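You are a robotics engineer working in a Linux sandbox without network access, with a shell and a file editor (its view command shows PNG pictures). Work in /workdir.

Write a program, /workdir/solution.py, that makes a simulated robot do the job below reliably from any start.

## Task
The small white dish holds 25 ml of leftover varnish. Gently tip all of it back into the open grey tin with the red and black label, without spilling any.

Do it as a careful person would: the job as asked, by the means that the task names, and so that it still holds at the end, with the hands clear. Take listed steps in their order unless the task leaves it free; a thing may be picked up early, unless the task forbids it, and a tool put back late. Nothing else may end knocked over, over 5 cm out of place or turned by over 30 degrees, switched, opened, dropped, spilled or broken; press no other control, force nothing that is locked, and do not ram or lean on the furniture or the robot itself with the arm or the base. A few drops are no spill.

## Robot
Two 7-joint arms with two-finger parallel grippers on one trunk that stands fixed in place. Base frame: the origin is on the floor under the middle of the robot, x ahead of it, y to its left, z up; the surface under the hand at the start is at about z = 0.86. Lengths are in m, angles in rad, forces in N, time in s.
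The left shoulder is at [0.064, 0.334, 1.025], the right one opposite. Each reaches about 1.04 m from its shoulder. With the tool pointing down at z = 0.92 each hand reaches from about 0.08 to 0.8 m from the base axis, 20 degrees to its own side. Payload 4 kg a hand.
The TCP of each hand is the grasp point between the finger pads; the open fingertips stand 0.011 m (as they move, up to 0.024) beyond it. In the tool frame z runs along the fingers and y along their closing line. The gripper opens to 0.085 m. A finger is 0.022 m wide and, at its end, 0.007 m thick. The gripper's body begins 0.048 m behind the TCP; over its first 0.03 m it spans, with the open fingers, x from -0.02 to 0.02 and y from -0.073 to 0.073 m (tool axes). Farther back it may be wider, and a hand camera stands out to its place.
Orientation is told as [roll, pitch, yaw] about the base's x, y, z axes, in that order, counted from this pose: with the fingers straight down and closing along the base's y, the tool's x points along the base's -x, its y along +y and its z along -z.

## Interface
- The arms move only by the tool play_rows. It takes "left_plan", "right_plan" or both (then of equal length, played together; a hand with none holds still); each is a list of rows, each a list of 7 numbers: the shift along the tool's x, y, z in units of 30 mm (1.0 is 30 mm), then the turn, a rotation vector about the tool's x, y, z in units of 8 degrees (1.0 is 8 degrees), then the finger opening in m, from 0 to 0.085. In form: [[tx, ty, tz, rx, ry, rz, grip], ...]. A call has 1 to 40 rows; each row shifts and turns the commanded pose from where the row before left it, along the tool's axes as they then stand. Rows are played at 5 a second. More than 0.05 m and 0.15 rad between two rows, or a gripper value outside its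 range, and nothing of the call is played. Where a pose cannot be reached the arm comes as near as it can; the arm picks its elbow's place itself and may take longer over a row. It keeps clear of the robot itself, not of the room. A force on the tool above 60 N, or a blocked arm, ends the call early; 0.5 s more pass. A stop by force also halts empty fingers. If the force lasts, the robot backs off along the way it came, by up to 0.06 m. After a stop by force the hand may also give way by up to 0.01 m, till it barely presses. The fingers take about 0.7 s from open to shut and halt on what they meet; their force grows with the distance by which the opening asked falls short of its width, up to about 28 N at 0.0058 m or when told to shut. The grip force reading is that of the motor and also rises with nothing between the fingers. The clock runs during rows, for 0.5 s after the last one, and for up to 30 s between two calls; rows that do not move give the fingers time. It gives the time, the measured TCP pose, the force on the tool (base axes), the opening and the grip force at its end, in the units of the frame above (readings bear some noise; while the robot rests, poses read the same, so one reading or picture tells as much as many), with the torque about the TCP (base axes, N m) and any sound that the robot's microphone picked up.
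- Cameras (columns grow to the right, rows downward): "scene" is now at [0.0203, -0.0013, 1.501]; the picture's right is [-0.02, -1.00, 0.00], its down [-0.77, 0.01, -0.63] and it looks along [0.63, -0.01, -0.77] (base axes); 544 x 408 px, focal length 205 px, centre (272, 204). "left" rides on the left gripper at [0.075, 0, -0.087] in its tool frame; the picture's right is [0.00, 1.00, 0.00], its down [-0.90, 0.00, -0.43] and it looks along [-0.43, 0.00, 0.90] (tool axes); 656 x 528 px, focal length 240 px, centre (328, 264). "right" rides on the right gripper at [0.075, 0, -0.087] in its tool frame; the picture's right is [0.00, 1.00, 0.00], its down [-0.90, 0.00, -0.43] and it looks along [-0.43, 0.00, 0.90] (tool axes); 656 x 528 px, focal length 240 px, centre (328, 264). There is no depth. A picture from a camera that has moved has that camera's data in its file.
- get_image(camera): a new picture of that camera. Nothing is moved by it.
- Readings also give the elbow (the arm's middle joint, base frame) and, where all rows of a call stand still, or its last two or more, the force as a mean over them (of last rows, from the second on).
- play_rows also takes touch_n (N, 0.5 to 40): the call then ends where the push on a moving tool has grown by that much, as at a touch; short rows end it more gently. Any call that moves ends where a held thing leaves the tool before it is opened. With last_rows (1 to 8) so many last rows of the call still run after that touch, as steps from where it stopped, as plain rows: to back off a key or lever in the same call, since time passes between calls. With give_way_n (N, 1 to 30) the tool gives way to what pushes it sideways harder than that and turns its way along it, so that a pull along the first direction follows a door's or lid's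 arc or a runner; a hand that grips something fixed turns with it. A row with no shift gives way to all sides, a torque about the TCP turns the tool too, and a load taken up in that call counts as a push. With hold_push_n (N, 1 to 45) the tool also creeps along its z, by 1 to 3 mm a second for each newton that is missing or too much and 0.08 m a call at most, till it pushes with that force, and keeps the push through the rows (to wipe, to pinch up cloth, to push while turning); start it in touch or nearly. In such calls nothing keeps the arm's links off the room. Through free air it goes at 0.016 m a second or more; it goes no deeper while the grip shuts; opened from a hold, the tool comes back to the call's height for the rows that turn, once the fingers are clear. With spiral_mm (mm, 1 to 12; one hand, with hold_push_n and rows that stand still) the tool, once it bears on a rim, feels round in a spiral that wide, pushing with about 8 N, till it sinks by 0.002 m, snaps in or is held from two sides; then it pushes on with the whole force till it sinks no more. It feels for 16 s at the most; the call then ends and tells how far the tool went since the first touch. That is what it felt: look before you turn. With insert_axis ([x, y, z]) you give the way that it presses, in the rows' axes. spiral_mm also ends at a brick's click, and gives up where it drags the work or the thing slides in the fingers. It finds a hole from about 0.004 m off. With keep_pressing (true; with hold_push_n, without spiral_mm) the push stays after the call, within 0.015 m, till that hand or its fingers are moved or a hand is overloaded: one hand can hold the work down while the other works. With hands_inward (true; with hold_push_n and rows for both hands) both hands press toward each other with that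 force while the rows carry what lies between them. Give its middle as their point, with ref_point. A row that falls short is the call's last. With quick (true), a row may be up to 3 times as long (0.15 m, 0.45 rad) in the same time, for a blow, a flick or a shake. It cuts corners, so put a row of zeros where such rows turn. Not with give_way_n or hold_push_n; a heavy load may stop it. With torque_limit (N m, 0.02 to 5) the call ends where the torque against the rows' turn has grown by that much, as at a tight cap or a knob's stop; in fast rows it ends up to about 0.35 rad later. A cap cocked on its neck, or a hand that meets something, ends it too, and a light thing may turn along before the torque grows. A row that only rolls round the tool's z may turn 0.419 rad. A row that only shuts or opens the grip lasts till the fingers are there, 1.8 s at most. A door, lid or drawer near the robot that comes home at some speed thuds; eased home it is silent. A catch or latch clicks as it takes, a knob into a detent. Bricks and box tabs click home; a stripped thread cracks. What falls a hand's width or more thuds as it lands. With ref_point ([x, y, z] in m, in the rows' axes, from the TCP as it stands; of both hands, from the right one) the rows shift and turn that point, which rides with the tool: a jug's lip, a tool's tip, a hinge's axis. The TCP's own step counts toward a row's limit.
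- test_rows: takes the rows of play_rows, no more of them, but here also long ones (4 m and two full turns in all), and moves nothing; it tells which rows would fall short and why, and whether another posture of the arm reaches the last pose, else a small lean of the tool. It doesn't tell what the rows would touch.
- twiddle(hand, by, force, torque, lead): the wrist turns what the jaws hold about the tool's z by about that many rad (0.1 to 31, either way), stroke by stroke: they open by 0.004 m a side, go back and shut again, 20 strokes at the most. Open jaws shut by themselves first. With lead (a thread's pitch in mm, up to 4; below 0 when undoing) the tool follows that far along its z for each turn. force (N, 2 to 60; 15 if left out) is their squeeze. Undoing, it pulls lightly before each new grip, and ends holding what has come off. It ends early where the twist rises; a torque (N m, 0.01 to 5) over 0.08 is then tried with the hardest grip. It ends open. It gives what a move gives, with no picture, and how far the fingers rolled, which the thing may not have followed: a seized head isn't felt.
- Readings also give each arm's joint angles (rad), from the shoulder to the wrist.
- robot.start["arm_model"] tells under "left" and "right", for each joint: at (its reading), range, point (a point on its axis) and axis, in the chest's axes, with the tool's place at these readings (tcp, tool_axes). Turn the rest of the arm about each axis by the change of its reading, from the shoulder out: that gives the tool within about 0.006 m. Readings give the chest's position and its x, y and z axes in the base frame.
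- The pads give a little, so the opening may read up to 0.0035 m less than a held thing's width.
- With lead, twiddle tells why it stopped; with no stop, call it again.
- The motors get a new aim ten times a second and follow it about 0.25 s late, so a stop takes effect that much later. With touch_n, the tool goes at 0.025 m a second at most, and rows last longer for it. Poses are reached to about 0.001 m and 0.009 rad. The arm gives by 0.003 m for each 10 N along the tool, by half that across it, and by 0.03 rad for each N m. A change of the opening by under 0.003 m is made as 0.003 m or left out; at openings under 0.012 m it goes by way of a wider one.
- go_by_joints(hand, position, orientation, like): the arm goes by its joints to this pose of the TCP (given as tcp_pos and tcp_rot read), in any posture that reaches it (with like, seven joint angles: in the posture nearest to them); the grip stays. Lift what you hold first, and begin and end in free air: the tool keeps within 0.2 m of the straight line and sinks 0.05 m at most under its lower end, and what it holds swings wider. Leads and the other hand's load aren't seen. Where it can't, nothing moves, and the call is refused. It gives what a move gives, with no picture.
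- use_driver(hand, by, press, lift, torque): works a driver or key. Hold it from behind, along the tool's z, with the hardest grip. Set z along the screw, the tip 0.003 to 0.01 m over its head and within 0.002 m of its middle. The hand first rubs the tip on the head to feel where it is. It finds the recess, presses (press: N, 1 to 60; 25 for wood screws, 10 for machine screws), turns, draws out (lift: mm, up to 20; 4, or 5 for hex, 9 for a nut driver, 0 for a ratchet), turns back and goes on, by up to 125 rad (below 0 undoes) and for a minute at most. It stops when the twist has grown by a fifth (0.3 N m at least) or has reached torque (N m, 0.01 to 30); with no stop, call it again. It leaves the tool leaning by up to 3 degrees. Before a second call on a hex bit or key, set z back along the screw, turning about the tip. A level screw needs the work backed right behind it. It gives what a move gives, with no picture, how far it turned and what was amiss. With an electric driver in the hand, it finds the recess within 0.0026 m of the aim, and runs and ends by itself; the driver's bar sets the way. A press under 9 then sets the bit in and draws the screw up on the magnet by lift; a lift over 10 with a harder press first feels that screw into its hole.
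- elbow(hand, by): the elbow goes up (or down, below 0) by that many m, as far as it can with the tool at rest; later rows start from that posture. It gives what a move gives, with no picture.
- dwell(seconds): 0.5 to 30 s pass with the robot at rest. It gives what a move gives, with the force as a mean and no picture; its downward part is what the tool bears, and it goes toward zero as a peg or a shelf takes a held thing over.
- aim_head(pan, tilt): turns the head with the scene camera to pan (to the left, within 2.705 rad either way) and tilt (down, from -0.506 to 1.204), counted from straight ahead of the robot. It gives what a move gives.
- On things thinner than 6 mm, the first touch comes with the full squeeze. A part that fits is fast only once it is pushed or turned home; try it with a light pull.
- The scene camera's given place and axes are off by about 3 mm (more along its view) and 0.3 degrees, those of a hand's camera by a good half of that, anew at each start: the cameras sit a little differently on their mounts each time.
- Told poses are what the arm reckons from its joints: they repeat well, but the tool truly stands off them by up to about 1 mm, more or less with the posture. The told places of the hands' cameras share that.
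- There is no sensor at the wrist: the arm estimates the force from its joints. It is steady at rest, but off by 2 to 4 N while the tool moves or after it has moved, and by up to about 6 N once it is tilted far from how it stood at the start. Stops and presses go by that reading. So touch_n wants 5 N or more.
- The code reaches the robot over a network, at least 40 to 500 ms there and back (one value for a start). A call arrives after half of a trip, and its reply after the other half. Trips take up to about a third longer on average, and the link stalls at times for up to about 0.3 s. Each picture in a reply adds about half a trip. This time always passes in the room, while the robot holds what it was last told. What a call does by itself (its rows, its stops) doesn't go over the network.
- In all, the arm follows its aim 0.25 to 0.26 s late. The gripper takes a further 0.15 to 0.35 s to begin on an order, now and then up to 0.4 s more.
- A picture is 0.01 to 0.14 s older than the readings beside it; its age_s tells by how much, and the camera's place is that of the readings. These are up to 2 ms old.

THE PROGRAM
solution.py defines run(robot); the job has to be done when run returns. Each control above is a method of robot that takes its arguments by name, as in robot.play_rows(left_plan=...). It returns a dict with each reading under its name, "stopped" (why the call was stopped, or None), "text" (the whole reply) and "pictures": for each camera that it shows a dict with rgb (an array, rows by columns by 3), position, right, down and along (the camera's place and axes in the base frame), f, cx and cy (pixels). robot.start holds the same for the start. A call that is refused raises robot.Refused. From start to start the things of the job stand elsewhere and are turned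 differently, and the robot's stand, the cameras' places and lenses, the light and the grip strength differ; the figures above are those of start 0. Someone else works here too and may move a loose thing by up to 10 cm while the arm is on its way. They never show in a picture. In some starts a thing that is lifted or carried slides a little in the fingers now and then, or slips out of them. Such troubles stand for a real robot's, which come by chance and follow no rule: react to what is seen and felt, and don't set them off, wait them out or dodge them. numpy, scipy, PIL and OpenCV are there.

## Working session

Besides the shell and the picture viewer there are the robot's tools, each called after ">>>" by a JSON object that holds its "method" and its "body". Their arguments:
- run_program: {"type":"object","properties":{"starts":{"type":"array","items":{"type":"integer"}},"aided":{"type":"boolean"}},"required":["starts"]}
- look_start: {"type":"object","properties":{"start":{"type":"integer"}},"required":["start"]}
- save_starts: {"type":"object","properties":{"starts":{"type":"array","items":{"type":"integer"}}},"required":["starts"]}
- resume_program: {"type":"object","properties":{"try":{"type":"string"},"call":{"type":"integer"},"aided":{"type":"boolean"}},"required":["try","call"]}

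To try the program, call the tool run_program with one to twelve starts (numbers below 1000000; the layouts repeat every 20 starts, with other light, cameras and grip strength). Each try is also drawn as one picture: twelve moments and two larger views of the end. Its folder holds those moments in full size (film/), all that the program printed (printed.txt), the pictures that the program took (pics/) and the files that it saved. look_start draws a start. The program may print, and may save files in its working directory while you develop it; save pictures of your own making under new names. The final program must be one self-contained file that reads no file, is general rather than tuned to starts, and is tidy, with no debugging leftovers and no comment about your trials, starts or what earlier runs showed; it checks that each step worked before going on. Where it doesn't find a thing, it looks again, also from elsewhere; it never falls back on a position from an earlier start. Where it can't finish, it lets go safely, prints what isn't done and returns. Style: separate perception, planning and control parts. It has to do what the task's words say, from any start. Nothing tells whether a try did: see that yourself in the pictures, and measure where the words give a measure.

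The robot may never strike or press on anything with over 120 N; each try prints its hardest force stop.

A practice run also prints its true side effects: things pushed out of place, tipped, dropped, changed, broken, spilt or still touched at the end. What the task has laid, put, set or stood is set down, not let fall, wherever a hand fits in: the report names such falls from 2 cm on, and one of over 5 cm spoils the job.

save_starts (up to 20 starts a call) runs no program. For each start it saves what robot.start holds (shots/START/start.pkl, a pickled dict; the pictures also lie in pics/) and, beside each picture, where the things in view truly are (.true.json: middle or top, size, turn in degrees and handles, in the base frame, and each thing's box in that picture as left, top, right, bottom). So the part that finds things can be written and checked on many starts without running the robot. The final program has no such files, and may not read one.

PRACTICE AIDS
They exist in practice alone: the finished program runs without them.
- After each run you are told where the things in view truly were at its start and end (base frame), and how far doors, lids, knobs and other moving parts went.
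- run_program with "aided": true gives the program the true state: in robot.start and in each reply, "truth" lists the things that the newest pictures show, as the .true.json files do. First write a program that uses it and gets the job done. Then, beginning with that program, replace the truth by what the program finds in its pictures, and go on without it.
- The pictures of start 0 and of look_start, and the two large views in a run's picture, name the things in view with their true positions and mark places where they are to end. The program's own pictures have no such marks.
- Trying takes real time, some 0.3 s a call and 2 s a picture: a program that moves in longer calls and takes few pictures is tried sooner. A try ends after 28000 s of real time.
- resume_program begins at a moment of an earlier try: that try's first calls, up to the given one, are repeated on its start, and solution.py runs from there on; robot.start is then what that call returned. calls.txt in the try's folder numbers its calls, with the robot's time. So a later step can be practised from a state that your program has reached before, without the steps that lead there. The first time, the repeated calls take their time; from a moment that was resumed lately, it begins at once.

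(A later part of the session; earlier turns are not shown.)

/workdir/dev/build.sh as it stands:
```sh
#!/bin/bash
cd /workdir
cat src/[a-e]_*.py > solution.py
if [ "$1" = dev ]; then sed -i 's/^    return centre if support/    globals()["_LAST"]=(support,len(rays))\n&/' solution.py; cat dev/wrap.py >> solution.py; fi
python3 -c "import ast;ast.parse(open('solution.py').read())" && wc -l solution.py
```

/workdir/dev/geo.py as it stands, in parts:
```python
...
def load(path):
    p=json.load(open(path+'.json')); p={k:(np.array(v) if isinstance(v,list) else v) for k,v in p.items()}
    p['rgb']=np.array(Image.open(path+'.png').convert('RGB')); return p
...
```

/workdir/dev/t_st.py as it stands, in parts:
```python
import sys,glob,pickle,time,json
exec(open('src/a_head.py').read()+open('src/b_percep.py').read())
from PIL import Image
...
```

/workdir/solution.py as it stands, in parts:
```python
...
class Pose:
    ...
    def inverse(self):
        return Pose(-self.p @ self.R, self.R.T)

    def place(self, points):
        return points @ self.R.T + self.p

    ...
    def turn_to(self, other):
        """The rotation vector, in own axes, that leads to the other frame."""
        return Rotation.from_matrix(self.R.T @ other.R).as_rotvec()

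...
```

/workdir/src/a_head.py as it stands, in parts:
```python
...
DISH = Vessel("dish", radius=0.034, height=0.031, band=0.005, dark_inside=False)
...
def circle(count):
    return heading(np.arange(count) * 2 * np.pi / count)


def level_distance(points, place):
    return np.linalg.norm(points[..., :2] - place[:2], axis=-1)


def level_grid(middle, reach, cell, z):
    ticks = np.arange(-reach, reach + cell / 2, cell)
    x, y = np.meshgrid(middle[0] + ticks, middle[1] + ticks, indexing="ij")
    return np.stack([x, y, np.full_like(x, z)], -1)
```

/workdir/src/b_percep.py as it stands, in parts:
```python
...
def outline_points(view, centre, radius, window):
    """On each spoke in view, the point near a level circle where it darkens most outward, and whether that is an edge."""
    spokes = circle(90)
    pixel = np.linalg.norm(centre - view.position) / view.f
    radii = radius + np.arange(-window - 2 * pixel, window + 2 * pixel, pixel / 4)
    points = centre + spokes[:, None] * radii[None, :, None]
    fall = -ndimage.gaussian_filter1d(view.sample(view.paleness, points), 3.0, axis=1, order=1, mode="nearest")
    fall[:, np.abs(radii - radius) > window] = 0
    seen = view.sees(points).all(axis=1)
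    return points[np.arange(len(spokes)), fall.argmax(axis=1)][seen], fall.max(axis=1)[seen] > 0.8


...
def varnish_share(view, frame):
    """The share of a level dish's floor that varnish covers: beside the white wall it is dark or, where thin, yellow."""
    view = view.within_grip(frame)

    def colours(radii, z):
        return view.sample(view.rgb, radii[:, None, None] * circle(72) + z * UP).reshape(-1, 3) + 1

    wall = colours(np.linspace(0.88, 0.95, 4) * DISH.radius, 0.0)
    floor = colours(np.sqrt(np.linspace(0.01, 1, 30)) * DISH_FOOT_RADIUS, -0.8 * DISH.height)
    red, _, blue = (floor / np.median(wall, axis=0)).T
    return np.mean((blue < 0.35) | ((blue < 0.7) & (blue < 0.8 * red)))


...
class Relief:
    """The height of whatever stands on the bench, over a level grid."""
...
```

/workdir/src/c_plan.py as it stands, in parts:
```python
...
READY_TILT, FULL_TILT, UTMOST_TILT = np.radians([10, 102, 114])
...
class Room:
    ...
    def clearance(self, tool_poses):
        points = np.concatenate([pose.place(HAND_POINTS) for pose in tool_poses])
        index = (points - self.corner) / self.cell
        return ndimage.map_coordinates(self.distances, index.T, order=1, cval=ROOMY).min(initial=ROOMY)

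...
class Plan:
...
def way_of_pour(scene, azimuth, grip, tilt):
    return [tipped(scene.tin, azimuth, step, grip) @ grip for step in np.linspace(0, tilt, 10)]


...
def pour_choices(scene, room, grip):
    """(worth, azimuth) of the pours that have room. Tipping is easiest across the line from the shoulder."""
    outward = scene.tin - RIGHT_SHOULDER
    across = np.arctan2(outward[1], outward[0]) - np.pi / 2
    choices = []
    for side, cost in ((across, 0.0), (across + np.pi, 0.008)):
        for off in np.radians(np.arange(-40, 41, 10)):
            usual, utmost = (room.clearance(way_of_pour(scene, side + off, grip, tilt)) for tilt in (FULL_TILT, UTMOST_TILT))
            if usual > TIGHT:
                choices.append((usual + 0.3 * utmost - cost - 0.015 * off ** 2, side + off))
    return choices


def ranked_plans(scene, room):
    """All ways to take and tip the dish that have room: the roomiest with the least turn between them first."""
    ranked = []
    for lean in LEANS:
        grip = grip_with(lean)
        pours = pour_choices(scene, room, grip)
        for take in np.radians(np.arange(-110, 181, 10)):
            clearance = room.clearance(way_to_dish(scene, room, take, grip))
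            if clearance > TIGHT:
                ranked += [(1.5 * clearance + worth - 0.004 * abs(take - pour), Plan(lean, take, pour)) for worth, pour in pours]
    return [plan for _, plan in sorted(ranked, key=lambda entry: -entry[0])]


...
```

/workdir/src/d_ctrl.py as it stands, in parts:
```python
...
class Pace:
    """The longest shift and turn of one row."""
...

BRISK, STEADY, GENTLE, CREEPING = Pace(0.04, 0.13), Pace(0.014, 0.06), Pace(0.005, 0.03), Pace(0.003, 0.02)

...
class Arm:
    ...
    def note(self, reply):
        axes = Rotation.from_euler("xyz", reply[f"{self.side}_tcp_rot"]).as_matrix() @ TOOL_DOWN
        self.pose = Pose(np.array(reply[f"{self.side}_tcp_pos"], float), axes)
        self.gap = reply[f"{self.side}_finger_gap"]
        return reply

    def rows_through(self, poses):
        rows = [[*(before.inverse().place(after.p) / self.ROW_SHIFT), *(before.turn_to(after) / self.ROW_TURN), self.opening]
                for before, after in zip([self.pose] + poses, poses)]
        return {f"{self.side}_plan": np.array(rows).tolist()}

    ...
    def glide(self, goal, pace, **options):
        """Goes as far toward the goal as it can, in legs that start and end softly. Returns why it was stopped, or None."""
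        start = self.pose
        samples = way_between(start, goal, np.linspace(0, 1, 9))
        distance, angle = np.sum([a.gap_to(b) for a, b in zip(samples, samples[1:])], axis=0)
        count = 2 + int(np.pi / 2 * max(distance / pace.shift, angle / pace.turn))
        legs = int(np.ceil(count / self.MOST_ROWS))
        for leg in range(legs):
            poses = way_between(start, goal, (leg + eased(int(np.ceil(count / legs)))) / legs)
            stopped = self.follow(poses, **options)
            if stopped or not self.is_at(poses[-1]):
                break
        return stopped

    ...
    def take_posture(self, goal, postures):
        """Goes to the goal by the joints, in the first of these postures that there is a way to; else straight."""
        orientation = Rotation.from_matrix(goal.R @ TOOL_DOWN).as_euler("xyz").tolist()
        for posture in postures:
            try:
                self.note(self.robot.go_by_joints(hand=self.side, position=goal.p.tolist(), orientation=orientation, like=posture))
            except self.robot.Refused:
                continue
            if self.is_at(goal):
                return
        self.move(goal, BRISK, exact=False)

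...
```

>>> {"method": "run_program", "body": {"starts": [100,102,103,109,112,113,115,118], "aided": true}}

```text
start 100: the program ran to its end; ended at 124 s after 49 calls; force stops 0; side effects: none; picture: runs/025_start100/film.png
truly, at the start (base frame, m): glue dish middle [0.499, -0.11, 0.881], turned 115.0 degrees; polyurethane tin middle [0.357, -0.171, 0.926], turned -137.0 degrees; sander switch middle [0.307, -0.079, 0.999], slid to -0.004 (shut -0.004, open 0.004); speed dial middle [0.238, 0.003, 1.012], turned to 100.0 degrees (shut 0.0, open 200.0); green-jawed bar clamp middle [0.345, -0.456, 0.904], turned 70.0 degrees; clamp trigger middle [0.401, -0.413, 0.948], turned to -0.0 degrees (shut 0.0, open 22.0); black-jawed bar clamp middle [0.4, -0.433, 0.915], turned 60.0 degrees; clamp release lever middle [0.435, -0.406, 0.948], turned to -0.0 degrees (shut 0.0, open 14.0); black-jawed bar clamp middle [0.491, -0.381, 0.945], turned 79.0 degrees; block plane middle [0.3, -0.347, 0.926], turned 33.0 degrees; clamp trigger middle [0.46, -0.373, 0.925], turned to -0.0 degrees (shut 0.0, open 22.0); clamp trigger middle [0.313, -0.429, 0.942], turned to -0.0 degrees (shut 0.0, open 22.0); sliding jaw middle [0.439, -0.443, 0.953], slid to -0.0 (shut -0.04, open 0.15); cardboard box lid middle [0.307, -0.35, 0.904], turned to -0.0 degrees (shut 0.0, open 150.0); orbital sander middle [0.255, -0.019, 0.951], turned 128.0 degrees; clamp release lever middle [0.346, -0.432, 0.931], turned to -0.0 degrees (shut 0.0, open 14.0)
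truly, at the end (base frame, m): glue dish middle [0.501, -0.109, 0.881], turned 112.0 degrees; polyurethane tin middle [0.357, -0.171, 0.926], turned -137.0 degrees; glue cap middle [0.447, 0.522, 1.097], turned 28.0 degrees; sander switch middle [0.307, -0.079, 0.999], slid to -0.004 (shut -0.004, open 0.004); black-jawed bar clamp middle [0.491, -0.381, 0.945], turned 79.0 degrees; green-jawed bar clamp middle [0.554, -0.359, 0.913], turned 68.0 degrees; wood shaving middle [0.418, -0.074, 0.871], turned 120.0 degrees; black-jawed bar clamp middle [0.502, -0.358, 0.895], turned 79.0 degrees; mains adapter middle [0.632, -0.147, 0.88], turned 82.0 degrees; wood shaving middle [0.519, 0.004, 0.869], turned -130.0 degrees; speed dial middle [0.238, 0.003, 1.012], turned to 100.0 degrees (shut 0.0, open 200.0); bottle cap middle [0.706, 0.402, 1.09], turned -23.0 degrees; wood glue bottle middle [0.447, 0.522, 0.974], turned 28.0 degrees; wood shaving middle [0.553, 0.002, 0.871], turned 175.0 degrees; orbital sander middle [0.255, -0.019, 0.951], turned 128.0 degrees; black-jawed bar clamp middle [0.4, -0.433, 0.915], turned 60.0 degrees
truly, parts that move: sander switch slides from -4 (shut) to 4 (open) mm: -4 at the start, -4 to -4 on the way, -4 at the end; speed dial turns from 0 (shut) to 200 (open) degrees: 100 at the start, 100 to 100 on the way, 100 at the end; clamp trigger turns from 0 (shut) to 22 (open) degrees: -0 at the start, -0 to -0 on the way, -0 at the end; clamp release lever turns from 0 (shut) to 14 (open) degrees: -0 at the start, -0 to -0 on the way, -0 at the end; clamp trigger turns from 0 (shut) to 22 (open) degrees: -0 at the start, -0 to -0 on the way, -0 at the end; clamp trigger turns from 0 (shut) to 22 (open) degrees: -0 at the start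, -0 to -0 on the way, -0 at the end; sliding jaw slides from -40 (shut) to 150 (open) mm: -0 at the start, -0 to -0 on the way, -0 at the end; cardboard box lid turns from 0 (shut) to 150 (open) degrees: -0 at the start, -0 to -0 on the way, -0 at the end
Done: the varnish is in the tin and the dish stands in its place.

start 102: the program ran to its end; ended at 132 s after 53 calls; force stops 0; side effects: none; picture: runs/025_start102/film.png
truly, at the start (base frame, m): glue dish middle [0.505, -0.015, 0.881], turned -79.0 degrees; polyurethane tin middle [0.357, -0.121, 0.926], turned -137.0 degrees; speed dial middle [0.238, 0.053, 1.012], turned to 100.0 degrees (shut 0.0, open 200.0); sander switch middle [0.307, -0.029, 0.999], slid to -0.004 (shut -0.004, open 0.004); clamp trigger middle [0.401, -0.363, 0.948], turned to -0.0 degrees (shut 0.0, open 22.0); clamp release lever middle [0.435, -0.356, 0.948], turned to -0.0 degrees (shut 0.0, open 14.0); green-jawed bar clamp middle [0.345, -0.406, 0.904], turned 70.0 degrees; clamp trigger middle [0.313, -0.379, 0.942], turned to -0.0 degrees (shut 0.0, open 22.0); sliding jaw middle [0.439, -0.393, 0.953], slid to -0.0 (shut -0.04, open 0.15); orbital sander middle [0.255, 0.031, 0.951], turned 128.0 degrees; black-jawed bar clamp middle [0.4, -0.383, 0.915], turned 60.0 degrees; clamp release lever middle [0.346, -0.382, 0.931], turned to -0.0 degrees (shut 0.0, open 14.0); block plane middle [0.3, -0.297, 0.926], turned 33.0 degrees; clamp trigger middle [0.46, -0.323, 0.925], turned to -0.0 degrees (shut 0.0, open 22.0); beer caddy middle [0.392, 0.256, 0.942], turned 32.0 degrees; cardboard box lid middle [0.307, -0.3, 0.904], turned to -0.0 degrees (shut 0.0, open 150.0)
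truly, at the end (base frame, m): glue dish middle [0.504, -0.014, 0.881], turned -79.0 degrees; polyurethane tin middle [0.357, -0.121, 0.926], turned -137.0 degrees; sander switch middle [0.307, -0.029, 0.999], slid to -0.004 (shut -0.004, open 0.004); wood shaving middle [0.553, 0.052, 0.871], turned 175.0 degrees; wood shaving middle [0.418, -0.024, 0.871], turned 120.0 degrees; speed dial middle [0.238, 0.053, 1.012], turned to 100.0 degrees (shut 0.0, open 200.0); black-jawed bar clamp middle [0.491, -0.331, 0.945], turned 79.0 degrees; mains adapter middle [0.632, -0.097, 0.88], turned 82.0 degrees; orbital sander middle [0.255, 0.031, 0.951], turned 128.0 degrees; green-jawed bar clamp middle [0.554, -0.309, 0.913], turned 68.0 degrees; bottle cap middle [0.706, 0.452, 1.09], turned -23.0 degrees; bottle cap middle [0.717, 0.385, 1.09], turned -70.0 degrees; black-jawed bar clamp middle [0.502, -0.308, 0.895], turned 79.0 degrees; beer caddy middle [0.392, 0.256, 0.942], turned 32.0 degrees; plywood work board middle [0.424, 0.1, 0.863], turned 90.0 degrees; wood glue bottle middle [0.447, 0.572, 0.974], turned 28.0 degrees
truly, parts that move: speed dial turns from 0 (shut) to 200 (open) degrees: 100 at the start, 100 to 100 on the way, 100 at the end; sander switch slides from -4 (shut) to 4 (open) mm: -4 at the start, -4 to -4 on the way, -4 at the end; clamp trigger turns from 0 (shut) to 22 (open) degrees: -0 at the start, -0 to -0 on the way, -0 at the end; clamp release lever turns from 0 (shut) to 14 (open) degrees: -0 at the start, -0 to -0 on the way, -0 at the end; clamp trigger turns from 0 (shut) to 22 (open) degrees: -0 at the start, -0 to -0 on the way, -0 at the end; sliding jaw slides from -40 (shut) to 150 (open) mm: -0 at the start, -0 to -0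 on the way, 0 at the end; clamp release lever turns from 0 (shut) to 14 (open) degrees: -0 at the start, -0 to -0 on the way, -0 at the end; clamp trigger turns from 0 (shut) to 22 (open) degrees: -0 at the start, -0 to -0 on the way, -0 at the end
Done: the varnish is in the tin and the dish stands in its place.

start 103: the program ran to its end; ended at 113 s after 49 calls; force stops 0; side effects: none; picture: runs/025_start103/film.png
truly, at the start (base frame, m): glue dish middle [0.503, -0.131, 0.881], turned 35.0 degrees; polyurethane tin middle [0.357, -0.171, 0.926], turned -137.0 degrees; clamp trigger middle [0.313, -0.429, 0.942], turned to -0.0 degrees (shut 0.0, open 22.0); clamp trigger middle [0.401, -0.413, 0.948], turned to -0.0 degrees (shut 0.0, open 22.0); green-jawed bar clamp middle [0.345, -0.456, 0.904], turned 70.0 degrees; sander switch middle [0.307, -0.079, 0.999], slid to -0.004 (shut -0.004, open 0.004); block plane middle [0.3, -0.347, 0.926], turned 33.0 degrees; clamp release lever middle [0.435, -0.406, 0.948], turned to -0.0 degrees (shut 0.0, open 14.0); clamp release lever middle [0.346, -0.432, 0.931], turned to -0.0 degrees (shut 0.0, open 14.0); beer caddy middle [0.392, 0.206, 0.942], turned 32.0 degrees; speed dial middle [0.238, 0.003, 1.012], turned to 100.0 degrees (shut 0.0, open 200.0); cardboard box lid middle [0.307, -0.35, 0.904], turned to -0.0 degrees (shut 0.0, open 150.0); sliding jaw middle [0.439, -0.443, 0.953], slid to -0.0 (shut -0.04, open 0.15); black-jawed bar clamp middle [0.4, -0.433, 0.915], turned 60.0 degrees; sliding jaw middle [0.337, -0.468, 0.927], slid to -0.0 (shut -0.05, open 0.14); clamp trigger middle [0.46, -0.373, 0.925], turned to -0.0 degrees (shut 0.0, open 22.0)
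truly, at the end (base frame, m): glue dish middle [0.507, -0.131, 0.881], turned 39.0 degrees; polyurethane tin middle [0.357, -0.171, 0.926], turned -137.0 degrees; glue cap middle [0.447, 0.522, 1.097], turned 28.0 degrees; sander switch middle [0.307, -0.079, 0.999], slid to -0.004 (shut -0.004, open 0.004); black-jawed bar clamp middle [0.491, -0.381, 0.945], turned 79.0 degrees; green-jawed bar clamp middle [0.554, -0.359, 0.913], turned 68.0 degrees; black-jawed bar clamp middle [0.502, -0.358, 0.895], turned 79.0 degrees; mains adapter middle [0.632, -0.147, 0.88], turned 82.0 degrees; wood shaving middle [0.418, -0.074, 0.871], turned 120.0 degrees; black-jawed bar clamp middle [0.4, -0.433, 0.915], turned 60.0 degrees; wood shaving middle [0.519, 0.004, 0.869], turned -130.0 degrees; wood shaving middle [0.553, 0.002, 0.871], turned 175.0 degrees; wood shaving middle [0.616, -0.068, 0.863], turned -20.0 degrees; spring clamp handle middle [0.63, -0.211, 0.869], turned to -0.0 degrees (shut 0.0, open 34.0); orbital sander middle [0.255, -0.019, 0.951], turned 128.0 degrees; bottle cap middle [0.706, 0.402, 1.09], turned -23.0 degrees
truly, parts that move: clamp trigger turns from 0 (shut) to 22 (open) degrees: -0 at the start, -0 to -0 on the way, -0 at the end; clamp trigger turns from 0 (shut) to 22 (open) degrees: -0 at the start, -0 to -0 on the way, -0 at the end; sander switch slides from -4 (shut) to 4 (open) mm: -4 at the start, -4 to -4 on the way, -4 at the end; clamp release lever turns from 0 (shut) to 14 (open) degrees: -0 at the start, -0 to -0 on the way, -0 at the end; clamp release lever turns from 0 (shut) to 14 (open) degrees: -0 at the start, -0 to -0 on the way, -0 at the end; speed dial turns from 0 (shut) to 200 (open) degrees: 100 at the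 start, 100 to 100 on the way, 100 at the end; cardboard box lid turns from 0 (shut) to 150 (open) degrees: -0 at the start, -0 to -0 on the way, -0 at the end; sliding jaw slides from -40 (shut) to 150 (open) mm: -0 at the start, -0 to -0 on the way, 0 at the end
Done: the varnish is in the tin and the dish stands in its place.

start 109: the program ran to its end; ended at 114 s after 49 calls; force stops 0; side effects: none; picture: runs/025_start109/film.png
truly, at the start (base frame, m): glue dish middle [0.53, -0.075, 0.881], turned 150.0 degrees; polyurethane tin middle [0.357, -0.121, 0.926], turned -137.0 degrees; sander switch middle [0.307, -0.029, 0.999], slid to -0.004 (shut -0.004, open 0.004); speed dial middle [0.238, 0.053, 1.012], turned to 100.0 degrees (shut 0.0, open 200.0); clamp trigger middle [0.401, -0.363, 0.948], turned to -0.0 degrees (shut 0.0, open 22.0); clamp release lever middle [0.435, -0.356, 0.948], turned to -0.0 degrees (shut 0.0, open 14.0); green-jawed bar clamp middle [0.345, -0.406, 0.904], turned 70.0 degrees; clamp trigger middle [0.313, -0.379, 0.942], turned to -0.0 degrees (shut 0.0, open 22.0); orbital sander middle [0.255, 0.031, 0.951], turned 128.0 degrees; sliding jaw middle [0.439, -0.393, 0.953], slid to -0.0 (shut -0.04, open 0.15); clamp release lever middle [0.346, -0.382, 0.931], turned to -0.0 degrees (shut 0.0, open 14.0); block plane middle [0.3, -0.297, 0.926], turned 33.0 degrees; black-jawed bar clamp middle [0.4, -0.383, 0.915], turned 60.0 degrees; clamp trigger middle [0.46, -0.323, 0.925], turned to -0.0 degrees (shut 0.0, open 22.0); cardboard box lid middle [0.307, -0.3, 0.904], turned to -0.0 degrees (shut 0.0, open 150.0); sliding jaw middle [0.337, -0.418, 0.927], slid to -0.0 (shut -0.05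, open 0.14)
truly, at the end (base frame, m): glue dish middle [0.53, -0.074, 0.881], turned 147.0 degrees; polyurethane tin middle [0.357, -0.121, 0.926], turned -137.0 degrees; glue cap middle [0.447, 0.572, 1.097], turned 28.0 degrees; black-jawed bar clamp middle [0.491, -0.331, 0.945], turned 79.0 degrees; sander switch middle [0.307, -0.029, 0.999], slid to -0.004 (shut -0.004, open 0.004); green-jawed bar clamp middle [0.554, -0.309, 0.913], turned 68.0 degrees; mains adapter middle [0.632, -0.097, 0.88], turned 82.0 degrees; black-jawed bar clamp middle [0.502, -0.308, 0.895], turned 79.0 degrees; wood shaving middle [0.418, -0.024, 0.871], turned 120.0 degrees; wood shaving middle [0.553, 0.052, 0.871], turned 175.0 degrees; wood shaving middle [0.519, 0.054, 0.869], turned -130.0 degrees; spring clamp handle middle [0.63, -0.161, 0.869], turned to -0.0 degrees (shut 0.0, open 34.0); bottle cap middle [0.706, 0.452, 1.09], turned -23.0 degrees; bottle cap middle [0.717, 0.385, 1.09], turned -70.0 degrees; black-jawed bar clamp middle [0.4, -0.383, 0.915], turned 60.0 degrees; adapter lead middle [0.661, -0.205, 0.886]
truly, parts that move: sander switch slides from -4 (shut) to 4 (open) mm: -4 at the start, -4 to -4 on the way, -4 at the end; speed dial turns from 0 (shut) to 200 (open) degrees: 100 at the start, 100 to 100 on the way, 100 at the end; clamp trigger turns from 0 (shut) to 22 (open) degrees: -0 at the start, -0 to -0 on the way, -0 at the end; clamp release lever turns from 0 (shut) to 14 (open) degrees: -0 at the start, -0 to -0 on the way, -0 at the end; clamp trigger turns from 0 (shut) to 22 (open) degrees: -0 at the start, -0 to -0 on the way, -0 at the end; sliding jaw slides from -40 (shut) to 150 (open) mm: -0 at the start, -0 to -0 on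 the way, 0 at the end; clamp release lever turns from 0 (shut) to 14 (open) degrees: -0 at the start, -0 to -0 on the way, -0 at the end; clamp trigger turns from 0 (shut) to 22 (open) degrees: -0 at the start, -0 to -0 on the way, -0 at the end
Done: the varnish is in the tin and the dish stands in its place.

start 112: the program ran to its end; ended at 121 s after 53 calls; force stops 0; side effects: none; picture: runs/025_start112/film.png
truly, at the start (base frame, m): glue dish middle [0.576, -0.076, 0.881], turned -76.0 degrees; polyurethane tin middle [0.407, -0.171, 0.926], turned -137.0 degrees; speed dial middle [0.288, 0.003, 1.012], turned to 100.0 degrees (shut 0.0, open 200.0); sander switch middle [0.357, -0.079, 0.999], slid to -0.004 (shut -0.004, open 0.004); orbital sander middle [0.305, -0.019, 0.951], turned 128.0 degrees; beer caddy middle [0.442, 0.206, 0.942], turned 32.0 degrees; dust box middle [0.259, 0.04, 0.912], turned 128.0 degrees; block plane middle [0.35, -0.347, 0.926], turned 33.0 degrees; clamp trigger middle [0.363, -0.429, 0.942], turned to -0.0 degrees (shut 0.0, open 22.0); cardboard box lid middle [0.357, -0.35, 0.904], turned to -0.0 degrees (shut 0.0, open 150.0); green-jawed bar clamp middle [0.395, -0.456, 0.904], turned 70.0 degrees; sanding pad middle [0.325, -0.045, 0.872], turned to 0.0 degrees (shut 0.0, open 360.0); plywood work board middle [0.474, 0.05, 0.863], turned 90.0 degrees; clamp trigger middle [0.451, -0.413, 0.948], turned to -0.0 degrees (shut 0.0, open 22.0); clamp release lever middle [0.396, -0.432, 0.931], turned to -0.0 degrees (shut 0.0, open 14.0); wood shaving middle [0.468, -0.074, 0.871], turned 120.0 degrees
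truly, at the end (base frame, m): glue dish middle [0.572, -0.075, 0.881], turned -80.0 degrees; polyurethane tin middle [0.407, -0.171, 0.926], turned -137.0 degrees; wood shaving middle [0.603, 0.002, 0.871], turned 175.0 degrees; wood shaving middle [0.569, 0.004, 0.869], turned -130.0 degrees; sander switch middle [0.357, -0.079, 0.999], slid to -0.004 (shut -0.004, open 0.004); mains adapter middle [0.682, -0.147, 0.88], turned 82.0 degrees; wood shaving middle [0.666, -0.068, 0.863], turned -20.0 degrees; wood shaving middle [0.468, -0.074, 0.871], turned 120.0 degrees; black-jawed bar clamp middle [0.541, -0.381, 0.945], turned 79.0 degrees; green-jawed bar clamp middle [0.604, -0.359, 0.913], turned 68.0 degrees; black-jawed bar clamp middle [0.552, -0.358, 0.895], turned 79.0 degrees; spring clamp handle middle [0.68, -0.211, 0.869], turned to -0.0 degrees (shut 0.0, open 34.0); barrel plug middle [0.747, -0.104, 0.864], turned 100.0 degrees; plywood work board middle [0.474, 0.05, 0.863], turned 90.0 degrees; spring clamp middle [0.698, -0.233, 0.869], turned -145.0 degrees; orbital sander middle [0.305, -0.019, 0.951], turned 128.0 degrees
truly, parts that move: speed dial turns from 0 (shut) to 200 (open) degrees: 100 at the start, 100 to 100 on the way, 100 at the end; sander switch slides from -4 (shut) to 4 (open) mm: -4 at the start, -4 to -4 on the way, -4 at the end; clamp trigger turns from 0 (shut) to 22 (open) degrees: -0 at the start, -0 to -0 on the way, -0 at the end; cardboard box lid turns from 0 (shut) to 150 (open) degrees: -0 at the start, -0 to -0 on the way, -0 at the end; sanding pad turns from 0 (shut) to 360 (open) degrees: 0 at the start, 0 to 0 on the way, 0 at the end; clamp trigger turns from 0 (shut) to 22 (open) degrees: -0 at the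 start, -0 to -0 on the way, -0 at the end; clamp release lever turns from 0 (shut) to 14 (open) degrees: -0 at the start, -0 to -0 on the way, -0 at the end; clamp trigger turns from 0 (shut) to 22 (open) degrees: -0 at the start, -0 to -0 on the way, -0 at the end
Done: the varnish is in the tin and the dish stands in its place.

start 113: the program ran to its end; ended at 122 s after 49 calls; force stops 0; side effects: none; picture: runs/025_start113/film.png
truly, at the start (base frame, m): glue dish middle [0.491, -0.068, 0.881], turned 114.0 degrees; polyurethane tin middle [0.357, -0.121, 0.926], turned -137.0 degrees; sander switch middle [0.307, -0.029, 0.999], slid to -0.004 (shut -0.004, open 0.004); speed dial middle [0.238, 0.053, 1.012], turned to 100.0 degrees (shut 0.0, open 200.0); orbital sander middle [0.255, 0.031, 0.951], turned 128.0 degrees; beer caddy middle [0.392, 0.256, 0.942], turned 32.0 degrees; block plane middle [0.3, -0.297, 0.926], turned 33.0 degrees; clamp trigger middle [0.313, -0.379, 0.942], turned to -0.0 degrees (shut 0.0, open 22.0); green-jawed bar clamp middle [0.345, -0.406, 0.904], turned 70.0 degrees; dust box middle [0.209, 0.09, 0.912], turned 128.0 degrees; clamp trigger middle [0.401, -0.363, 0.948], turned to -0.0 degrees (shut 0.0, open 22.0); wood shaving middle [0.418, -0.024, 0.871], turned 120.0 degrees; cardboard box lid middle [0.307, -0.3, 0.904], turned to -0.0 degrees (shut 0.0, open 150.0); plywood work board middle [0.424, 0.1, 0.863], turned 90.0 degrees; clamp release lever middle [0.346, -0.382, 0.931], turned to -0.0 degrees (shut 0.0, open 14.0); sanding pad middle [0.275, 0.005, 0.872], turned to 0.0 degrees (shut 0.0, open 360.0)
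truly, at the end (base frame, m): glue dish middle [0.487, -0.069, 0.881], turned 115.0 degrees; polyurethane tin middle [0.357, -0.121, 0.926], turned -137.0 degrees; sander switch middle [0.307, -0.029, 0.999], slid to -0.004 (shut -0.004, open 0.004); black-jawed bar clamp middle [0.491, -0.331, 0.945], turned 79.0 degrees; wood shaving middle [0.418, -0.024, 0.871], turned 120.0 degrees; green-jawed bar clamp middle [0.554, -0.309, 0.913], turned 68.0 degrees; black-jawed bar clamp middle [0.502, -0.308, 0.895], turned 79.0 degrees; mains adapter middle [0.632, -0.097, 0.88], turned 82.0 degrees; wood shaving middle [0.553, 0.052, 0.871], turned 175.0 degrees; wood shaving middle [0.616, -0.018, 0.863], turned -20.0 degrees; spring clamp handle middle [0.63, -0.161, 0.869], turned to -0.0 degrees (shut 0.0, open 34.0); black-jawed bar clamp middle [0.4, -0.383, 0.915], turned 60.0 degrees; orbital sander middle [0.255, 0.031, 0.951], turned 128.0 degrees; spring clamp middle [0.648, -0.183, 0.869], turned -145.0 degrees; adapter lead middle [0.661, -0.205, 0.886]; speed dial middle [0.238, 0.053, 1.012], turned to 100.0 degrees (shut 0.0, open 200.0)
truly, parts that move: sander switch slides from -4 (shut) to 4 (open) mm: -4 at the start, -4 to -4 on the way, -4 at the end; speed dial turns from 0 (shut) to 200 (open) degrees: 100 at the start, 100 to 100 on the way, 100 at the end; clamp trigger turns from 0 (shut) to 22 (open) degrees: -0 at the start, -0 to -0 on the way, -0 at the end; clamp trigger turns from 0 (shut) to 22 (open) degrees: -0 at the start, -0 to -0 on the way, -0 at the end; cardboard box lid turns from 0 (shut) to 150 (open) degrees: -0 at the start, -0 to -0 on the way, -0 at the end; clamp release lever turns from 0 (shut) to 14 (open) degrees: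 -0 at the start, -0 to -0 on the way, -0 at the end; sanding pad turns from 0 (shut) to 360 (open) degrees: 0 at the start, 0 to 0 on the way, 0 at the end; clamp release lever turns from 0 (shut) to 14 (open) degrees: -0 at the start, -0 to -0 on the way, -0 at the end
Done: the varnish is in the tin and the dish stands in its place.

start 115: the program ran to its end; ended at 118 s after 53 calls; force stops 0; side effects: none; picture: runs/025_start115/film.png
truly, at the start (base frame, m): glue dish middle [0.545, -0.059, 0.881], turned 160.0 degrees; polyurethane tin middle [0.407, -0.121, 0.926], turned -137.0 degrees; speed dial middle [0.288, 0.053, 1.012], turned to 100.0 degrees (shut 0.0, open 200.0); sander switch middle [0.357, -0.03, 0.999], slid to -0.004 (shut -0.004, open 0.004); orbital sander middle [0.305, 0.031, 0.951], turned 128.0 degrees; block plane middle [0.35, -0.297, 0.926], turned 33.0 degrees; green-jawed bar clamp middle [0.395, -0.406, 0.904], turned 70.0 degrees; dust box middle [0.259, 0.09, 0.912], turned 128.0 degrees; cardboard box lid middle [0.357, -0.3, 0.904], turned to -0.0 degrees (shut 0.0, open 150.0); beer caddy middle [0.442, 0.256, 0.942], turned 32.0 degrees; clamp trigger middle [0.363, -0.379, 0.942], turned to -0.0 degrees (shut 0.0, open 22.0); clamp trigger middle [0.451, -0.363, 0.948], turned to -0.0 degrees (shut 0.0, open 22.0); sanding pad middle [0.325, 0.005, 0.872], turned to 0.0 degrees (shut 0.0, open 360.0); clamp release lever middle [0.396, -0.382, 0.931], turned to -0.0 degrees (shut 0.0, open 14.0); black-jawed bar clamp middle [0.45, -0.383, 0.915], turned 60.0 degrees; clamp release lever middle [0.485, -0.357, 0.948], turned to -0.0 degrees (shut 0.0, open 14.0)
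truly, at the end (base frame, m): glue dish middle [0.546, -0.058, 0.881], turned 161.0 degrees; polyurethane tin middle [0.407, -0.121, 0.926], turned -137.0 degrees; sander switch middle [0.357, -0.03, 0.999], slid to -0.004 (shut -0.004, open 0.004); black-jawed bar clamp middle [0.541, -0.331, 0.945], turned 79.0 degrees; green-jawed bar clamp middle [0.604, -0.309, 0.913], turned 68.0 degrees; wood shaving middle [0.468, -0.025, 0.871], turned 120.0 degrees; black-jawed bar clamp middle [0.552, -0.309, 0.895], turned 79.0 degrees; mains adapter middle [0.682, -0.097, 0.88], turned 82.0 degrees; wood shaving middle [0.569, 0.053, 0.869], turned -130.0 degrees; wood shaving middle [0.603, 0.052, 0.871], turned 175.0 degrees; speed dial middle [0.288, 0.053, 1.012], turned to 100.0 degrees (shut 0.0, open 200.0); orbital sander middle [0.305, 0.031, 0.951], turned 128.0 degrees; black-jawed bar clamp middle [0.45, -0.383, 0.915], turned 60.0 degrees; spring clamp handle middle [0.68, -0.161, 0.869], turned to -0.0 degrees (shut 0.0, open 34.0); beer caddy middle [0.442, 0.256, 0.942], turned 32.0 degrees; plywood work board middle [0.474, 0.1, 0.863], turned 90.0 degrees
truly, parts that move: speed dial turns from 0 (shut) to 200 (open) degrees: 100 at the start, 100 to 100 on the way, 100 at the end; sander switch slides from -4 (shut) to 4 (open) mm: -4 at the start, -4 to -4 on the way, -4 at the end; cardboard box lid turns from 0 (shut) to 150 (open) degrees: -0 at the start, -0 to -0 on the way, -0 at the end; clamp trigger turns from 0 (shut) to 22 (open) degrees: -0 at the start, -0 to -0 on the way, -0 at the end; clamp trigger turns from 0 (shut) to 22 (open) degrees: -0 at the start, -0 to -0 on the way, -0 at the end; sanding pad turns from 0 (shut) to 360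 (open) degrees: 0 at the start, 0 to 0 on the way, 0 at the end; clamp release lever turns from 0 (shut) to 14 (open) degrees: -0 at the start, -0 to -0 on the way, -0 at the end; clamp release lever turns from 0 (shut) to 14 (open) degrees: -0 at the start, -0 to -0 on the way, -0 at the end
Done: the varnish is in the tin and the dish stands in its place.

start 118: the program ran to its end; ended at 118 s after 49 calls; force stops 0; side effects: none; picture: runs/025_start118/film.png
truly, at the start (base frame, m): glue dish middle [0.495, -0.071, 0.881], turned -157.0 degrees; polyurethane tin middle [0.357, -0.121, 0.926], turned -137.0 degrees; speed dial middle [0.238, 0.053, 1.012], turned to 100.0 degrees (shut 0.0, open 200.0); sander switch middle [0.307, -0.029, 0.999], slid to -0.004 (shut -0.004, open 0.004); green-jawed bar clamp middle [0.345, -0.406, 0.904], turned 70.0 degrees; block plane middle [0.3, -0.297, 0.926], turned 33.0 degrees; orbital sander middle [0.255, 0.031, 0.951], turned 128.0 degrees; beer caddy middle [0.392, 0.256, 0.942], turned 32.0 degrees; clamp trigger middle [0.401, -0.363, 0.948], turned to -0.0 degrees (shut 0.0, open 22.0); cardboard box lid middle [0.307, -0.3, 0.904], turned to -0.0 degrees (shut 0.0, open 150.0); black-jawed bar clamp middle [0.4, -0.383, 0.915], turned 60.0 degrees; clamp trigger middle [0.313, -0.379, 0.942], turned to -0.0 degrees (shut 0.0, open 22.0); clamp release lever middle [0.435, -0.356, 0.948], turned to -0.0 degrees (shut 0.0, open 14.0); black-jawed bar clamp middle [0.491, -0.331, 0.945], turned 79.0 degrees; clamp release lever middle [0.346, -0.382, 0.931], turned to -0.0 degrees (shut 0.0, open 14.0); claw hammer middle [0.346, -0.249, 0.872], turned 4.0 degrees
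truly, at the end (base frame, m): glue dish middle [0.495, -0.07, 0.881], turned -153.0 degrees; polyurethane tin middle [0.357, -0.121, 0.926], turned -137.0 degrees; glue cap middle [0.447, 0.572, 1.097], turned 28.0 degrees; sander switch middle [0.307, -0.029, 0.999], slid to -0.004 (shut -0.004, open 0.004); black-jawed bar clamp middle [0.491, -0.331, 0.945], turned 79.0 degrees; green-jawed bar clamp middle [0.554, -0.309, 0.913], turned 68.0 degrees; black-jawed bar clamp middle [0.502, -0.308, 0.895], turned 79.0 degrees; wood shaving middle [0.418, -0.024, 0.871], turned 120.0 degrees; mains adapter middle [0.632, -0.097, 0.88], turned 82.0 degrees; speed dial middle [0.238, 0.053, 1.012], turned to 100.0 degrees (shut 0.0, open 200.0); wood shaving middle [0.519, 0.054, 0.869], turned -130.0 degrees; wood shaving middle [0.553, 0.052, 0.871], turned 175.0 degrees; orbital sander middle [0.255, 0.031, 0.951], turned 128.0 degrees; bottle cap middle [0.706, 0.452, 1.09], turned -23.0 degrees; black-jawed bar clamp middle [0.4, -0.383, 0.915], turned 60.0 degrees; bottle cap middle [0.717, 0.385, 1.09], turned -70.0 degrees
truly, parts that move: speed dial turns from 0 (shut) to 200 (open) degrees: 100 at the start, 100 to 100 on the way, 100 at the end; sander switch slides from -4 (shut) to 4 (open) mm: -4 at the start, -4 to -4 on the way, -4 at the end; clamp trigger turns from 0 (shut) to 22 (open) degrees: -0 at the start, -0 to -0 on the way, -0 at the end; cardboard box lid turns from 0 (shut) to 150 (open) degrees: -0 at the start, -0 to -0 on the way, -0 at the end; clamp trigger turns from 0 (shut) to 22 (open) degrees: -0 at the start, -0 to -0 on the way, -0 at the end; clamp release lever turns from 0 (shut) to 14 (open) degrees: -0 at the start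, -0 to -0 on the way, -0 at the end; clamp release lever turns from 0 (shut) to 14 (open) degrees: -0 at the start, -0 to -0 on the way, -0 at the end; clamp release lever turns from 0 (shut) to 14 (open) degrees: -0 at the start, -0 to -0 on the way, -0 at the end
Done: the varnish is in the tin and the dish stands in its place.
```

```bash
cd /workdir && python3 dev/sum.py 025
```

```text
== runs/025_start100
   PLAN [ 36. -70. -71.] dish [ 497.5 -111.4  894.2] tin [ 355.5 -172.1  984.8] top 1.02 clear [25. 25.]
   TIN True [-1.   1.5  0. ] support 1.00 rays 52
   grips [ 0.4 0.2 -1.4] 0.97 [ 0.3 -2.5 -2. ] 0.94 [ 0.8 -2.1 -1.8] 1.00 [-0.3 -2.5 -2.2] 1.00 [-0.9 -0.5 1.7] 0.00
   test_rows 1 tilts ['0', '0', '0', '10', '13'] mingap 64.1
== runs/025_start102
   PLAN [ 36. -10. -44.] dish [502.6 -15.  892.1] tin [ 355.2 -120.8  984.4] top 1.02 clear [25. 25.]
   TIN True [ 1.6 -0.8  0. ] support 1.00 rays 54
   grips [ 0.6 -0.5 1.5] 1.00 [ 1. -0.4 0.8] 1.00 [ 0.8 -0.6 0.9] 1.00 [ 1. -0.8 1. ] 1.00 [ 0.9 -1.1 1.1] 0.00
   test_rows 5 tilts ['0', '0', '0', '10', '0'] mingap 67.1
== runs/025_start103
   PLAN [ 42. -90. -61.] dish [ 502.5 -128.8  897.4] tin [ 356.7 -168.8  988.8] top 1.024 clear [25. 25.]
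   TIN True [ 2.2 -0.5  0. ] support 1.00 rays 51
   grips [ 0.9 -0. 0.7] 1.00 [1.6 2.4 0.5] 1.00 [2. 2.2 0.2] 1.00 [0.1 2.8 1.6] 1.00 [0.2 3.4 1.8] 0.00
   test_rows 1 tilts ['0', '0', '0', '9', '9'] mingap 65.3
== runs/025_start109
   PLAN [ 42. -60. -54.] dish [526.8 -74.3 894.3] tin [ 354.3 -120.5  985.8] top 1.02 clear [24. 25.]
   TIN True [1.1 1.5 0. ] support 1.00 rays 49
   grips [ 1.3 -0.5 -0.5] 0.71 [ 0.9 -0.2 -0.9] 0.67 [ 1. -0.1 -0.8] 0.99 [ 0.4 -0.3 -0.8] 1.00 [0.3 0.6 1. ] 0.00
   test_rows 1 tilts ['0', '0', '0', '9', '5'] mingap 65.5
== runs/025_start112
   PLAN [ 36. -80. -75.] dish [575.9 -75.2 894.7] tin [ 406.8 -170.7  985.4] top 1.02 clear [25. 25.]
   TIN True [1.  0.9 0. ] support 1.00 rays 52
   grips [-0.1 -0.6 -1. ] 1.00 [ 0.1 1. -1.8] 1.00 [ 0.5 0.7 -1.5] 1.00 [ 0.2 0.7 -1.2] 1.00 [-0. -0.7 1.6] 0.00
   test_rows 5 tilts ['0', '0', '0', '10', '8'] mingap 64.4
== runs/025_start113
   PLAN [ 42. -90. -64.] dish [489.1 -66.7 897.3] tin [ 355.3 -119.9  987.9] top 1.02 clear [25. 25.]
   TIN True [1.1 0.2 0. ] support 0.98 rays 49
   grips [-0. -0.4 -0.6] 1.00 [ 0.2 0. -1.8] 1.00 [-0.1 0.2 -1.8] 1.00 [-1.5 -0.7 -1.4] 1.00 [-1.3 -1.8 -0.5] 0.00
   test_rows 1 tilts ['0', '0', '0', '7', '11'] mingap 64.5
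== runs/025_start115
   PLAN [ 36. -70. -69.] dish [545.3 -63.1 899.1] tin [ 406.9 -123.9  990.2] top 1.024 clear [22. 25.]
   TIN True [-0.3  2.4  0. ] support 1.00 rays 51
   grips [ 0.5 -0.8 0.1] 1.00 [ 0.6 -1.2 -0.7] 1.00 [ 0.9 -1.1 -0.6] 1.00 [ 0.4 -1.1 -0.3] 1.00 [ 0.4 -1.1 -0.1] 0.00
   test_rows 5 tilts ['0', '0', '0', '10', '0'] mingap 65.9
== runs/025_start118
   PLAN [ 42. -50. -54.] dish [495. -69. 896.] tin [ 357.1 -118.8  986.6] top 1.02 clear [10. 25.]
   TIN True [ 1.9 -1.3  0. ] support 1.00 rays 51
   grips [ 0.5 -0.4 -0.8] 0.99 [ 0.5 1.6 -1.4] 0.91 [ 1. 1.6 -1.2] 1.00 [ 0.7 1.5 -0.9] 1.00 [1.6 0.7 0.6] 0.00
   test_rows 1 tilts ['0', '0', '1', '10', '6'] mingap 65.7
```

```bash
cd /workdir && python3 - <<'EOF'
import sys,glob,pickle
exec(''.join(open(f).read() for f in sorted(glob.glob('src/[abc]_*.py'))))
from PIL import Image
out=[]
for d in ['runs/022_start13','runs/025_start113','runs/022_start18','runs/025_start118','runs/022_start15','runs/025_start115']:
    f=sorted(glob.glob(d+'/scene*.pk'))[0]; dish,tin,H,c=pickle.load(open(f,'rb'))
    grid=level_grid(c+Relief.REACH*np.array([1,1,0]),Relief.REACH,Relief.CELL,Relief.LOWEST)
    td=level_distance(grid,dish); ground=np.median(H[np.abs(td-DISH.radius-0.035)<0.01])
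    i,j=np.round((dish-c)[:2]/0.004).astype(int); h=H[i-35:i+35,j-35:j+35]-ground
    print(d,ground,dish[2]-ground)
    im=cv2.applyColorMap(np.clip((h+0.012)/0.06*255,0,255).astype(np.uint8),cv2.COLORMAP_TURBO)[...,::-1].copy()
    im=cv2.resize(im[::-1,::-1],None,fx=5,fy=5,interpolation=cv2.INTER_NEAREST); cv2.circle(im,(172,172),int(0.059/0.004*5),(255,255,255),1)
    out.append(im)
Image.fromarray(np.vstack([np.hstack(out[0::2]),np.hstack(out[1::2])])).save('pics/a.png')
EOF
```

```text
runs/022_start13 0.868 0.02670980611068985
runs/025_start113 0.872 0.025297703946448147
runs/022_start18 0.872 0.026103224114415235
runs/025_start118 0.872 0.024042233306954985
runs/022_start15 0.872 0.027158595142199093
runs/025_start115 0.872 0.027076398862073137
```

View /workdir/pics/a.png

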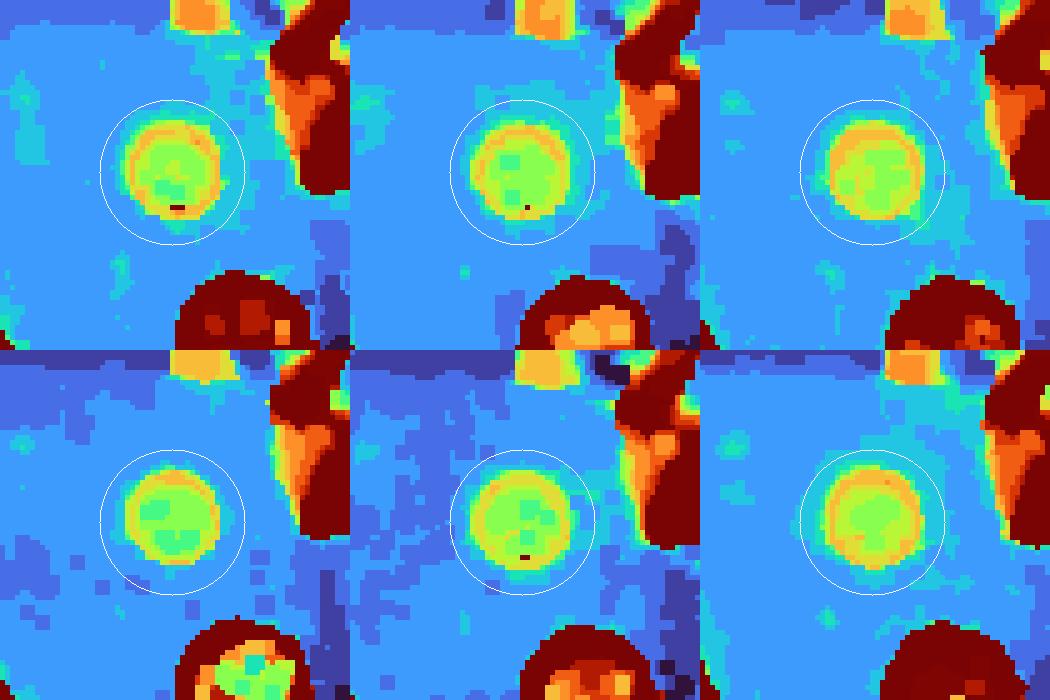

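```bash
cd /workdir && python3 - <<'EOF'
import re
s=open('src/c_plan.py').read()
s=s.replace('''            usual, utmost = (room.clearance(way_of_pour(scene, side + off, grip, tilt)) for tilt in (FULL_TILT, UTMOST_TILT))
''','''            usual = room.clearance(way_of_pour(scene, side + off, grip, FULL_TILT))
            utmost = room.clearance(way_of_pour(scene, side + off, grip, UTMOST_TILT))
''')
s=s.replace('''                ranked += [(1.5 * clearance + worth - 0.003''','''                ranked += [(1.5 * clearance + worth - 0.003''')
s=s.replace('''Plan(lean, take, pour)) for worth, pour in pours]''','''Plan(lean, take, pour))
                           for worth, pour in pours]''')
open('src/c_plan.py','w').write(s)
s=open('src/d_ctrl.py').read()
s=s.replace('''        rows = [[*(before.inverse().place(after.p) / self.ROW_SHIFT), *(before.turn_to(after) / self.ROW_TURN), self.opening]
                for before, after in zip([self.pose] + poses, poses)]
''','''        rows = []
        for before, after in zip([self.pose] + poses, poses):
            shift, turn = before.inverse().place(after.p), before.turn_to(after)
            rows.append([*(shift / self.ROW_SHIFT), *(turn / self.ROW_TURN), self.opening])
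''')
s=s.replace('''                self.note(self.robot.go_by_joints(hand=self.side, position=goal.p.tolist(), orientation=orientation, like=posture))
''','''                self.note(self.robot.go_by_joints(hand=self.side, position=goal.p.tolist(), orientation=orientation,
                                                  like=posture))
''')
s=s.replace('''BRISK, STEADY, GENTLE, CREEPING = Pace(0.04, 0.13), Pace(0.014, 0.06), Pace(0.005, 0.03), Pace(0.003, 0.02)''','''BRISK, STEADY = Pace(0.04, 0.13), Pace(0.014, 0.06)
GENTLE, CREEPING = Pace(0.005, 0.03), Pace(0.003, 0.02)''')
s=s.replace('''"""Goes as far toward the goal as it can, in legs that start and end softly. Returns why it was stopped, or None."""''','''"""Goes toward the goal as far as it can, in soft legs. Returns why it was stopped, or None."""''')
open('src/d_ctrl.py','w').write(s)
s=open('src/b_percep.py').read()
s=s.replace('''"""On each spoke in view, the point near a level circle where it darkens most outward, and whether that is an edge."""''','''"""On each spoke in view, the point near the circle where it darkens most outward, and whether it is an edge."""''')
s=s.replace('''"""The share of a level dish's floor that varnish covers: beside the white wall it is dark or, where thin, yellow."""''','''"""The share of a level dish's floor under varnish: beside the white wall that is dark or, where thin, yellow."""''')
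open('src/b_percep.py','w').write(s)
EOF
dev/build.sh; awk 'length>120 {print FILENAME": "FNR": "length}' solution.py; python3 - <<'EOF'
import ast,re,collections
s=open('/workdir/solution.py').read(); t=ast.parse(s)
names=set()
for n in ast.walk(t):
    if isinstance(n,(ast.FunctionDef,ast.ClassDef)): names.add(n.name)
    if isinstance(n,ast.Name) and isinstance(n.ctx,ast.Store): names.add(n.id)
    if isinstance(n,ast.Attribute) and isinstance(n.ctx,ast.Store): names.add(n.attr)
    if isinstance(n,ast.alias): names.add(n.asname or n.name)
print([n for n in names if len(re.findall(r'\b'+re.escape(n)+r'\b',s))<2])
EOF
md5sum solution.py; cp solution.py dev/clean_v1.py
```

```text
863 solution.py
['run', '__matmul__']
c2f23251ebc8292dd9a76d3125fa1a2b  solution.py
```

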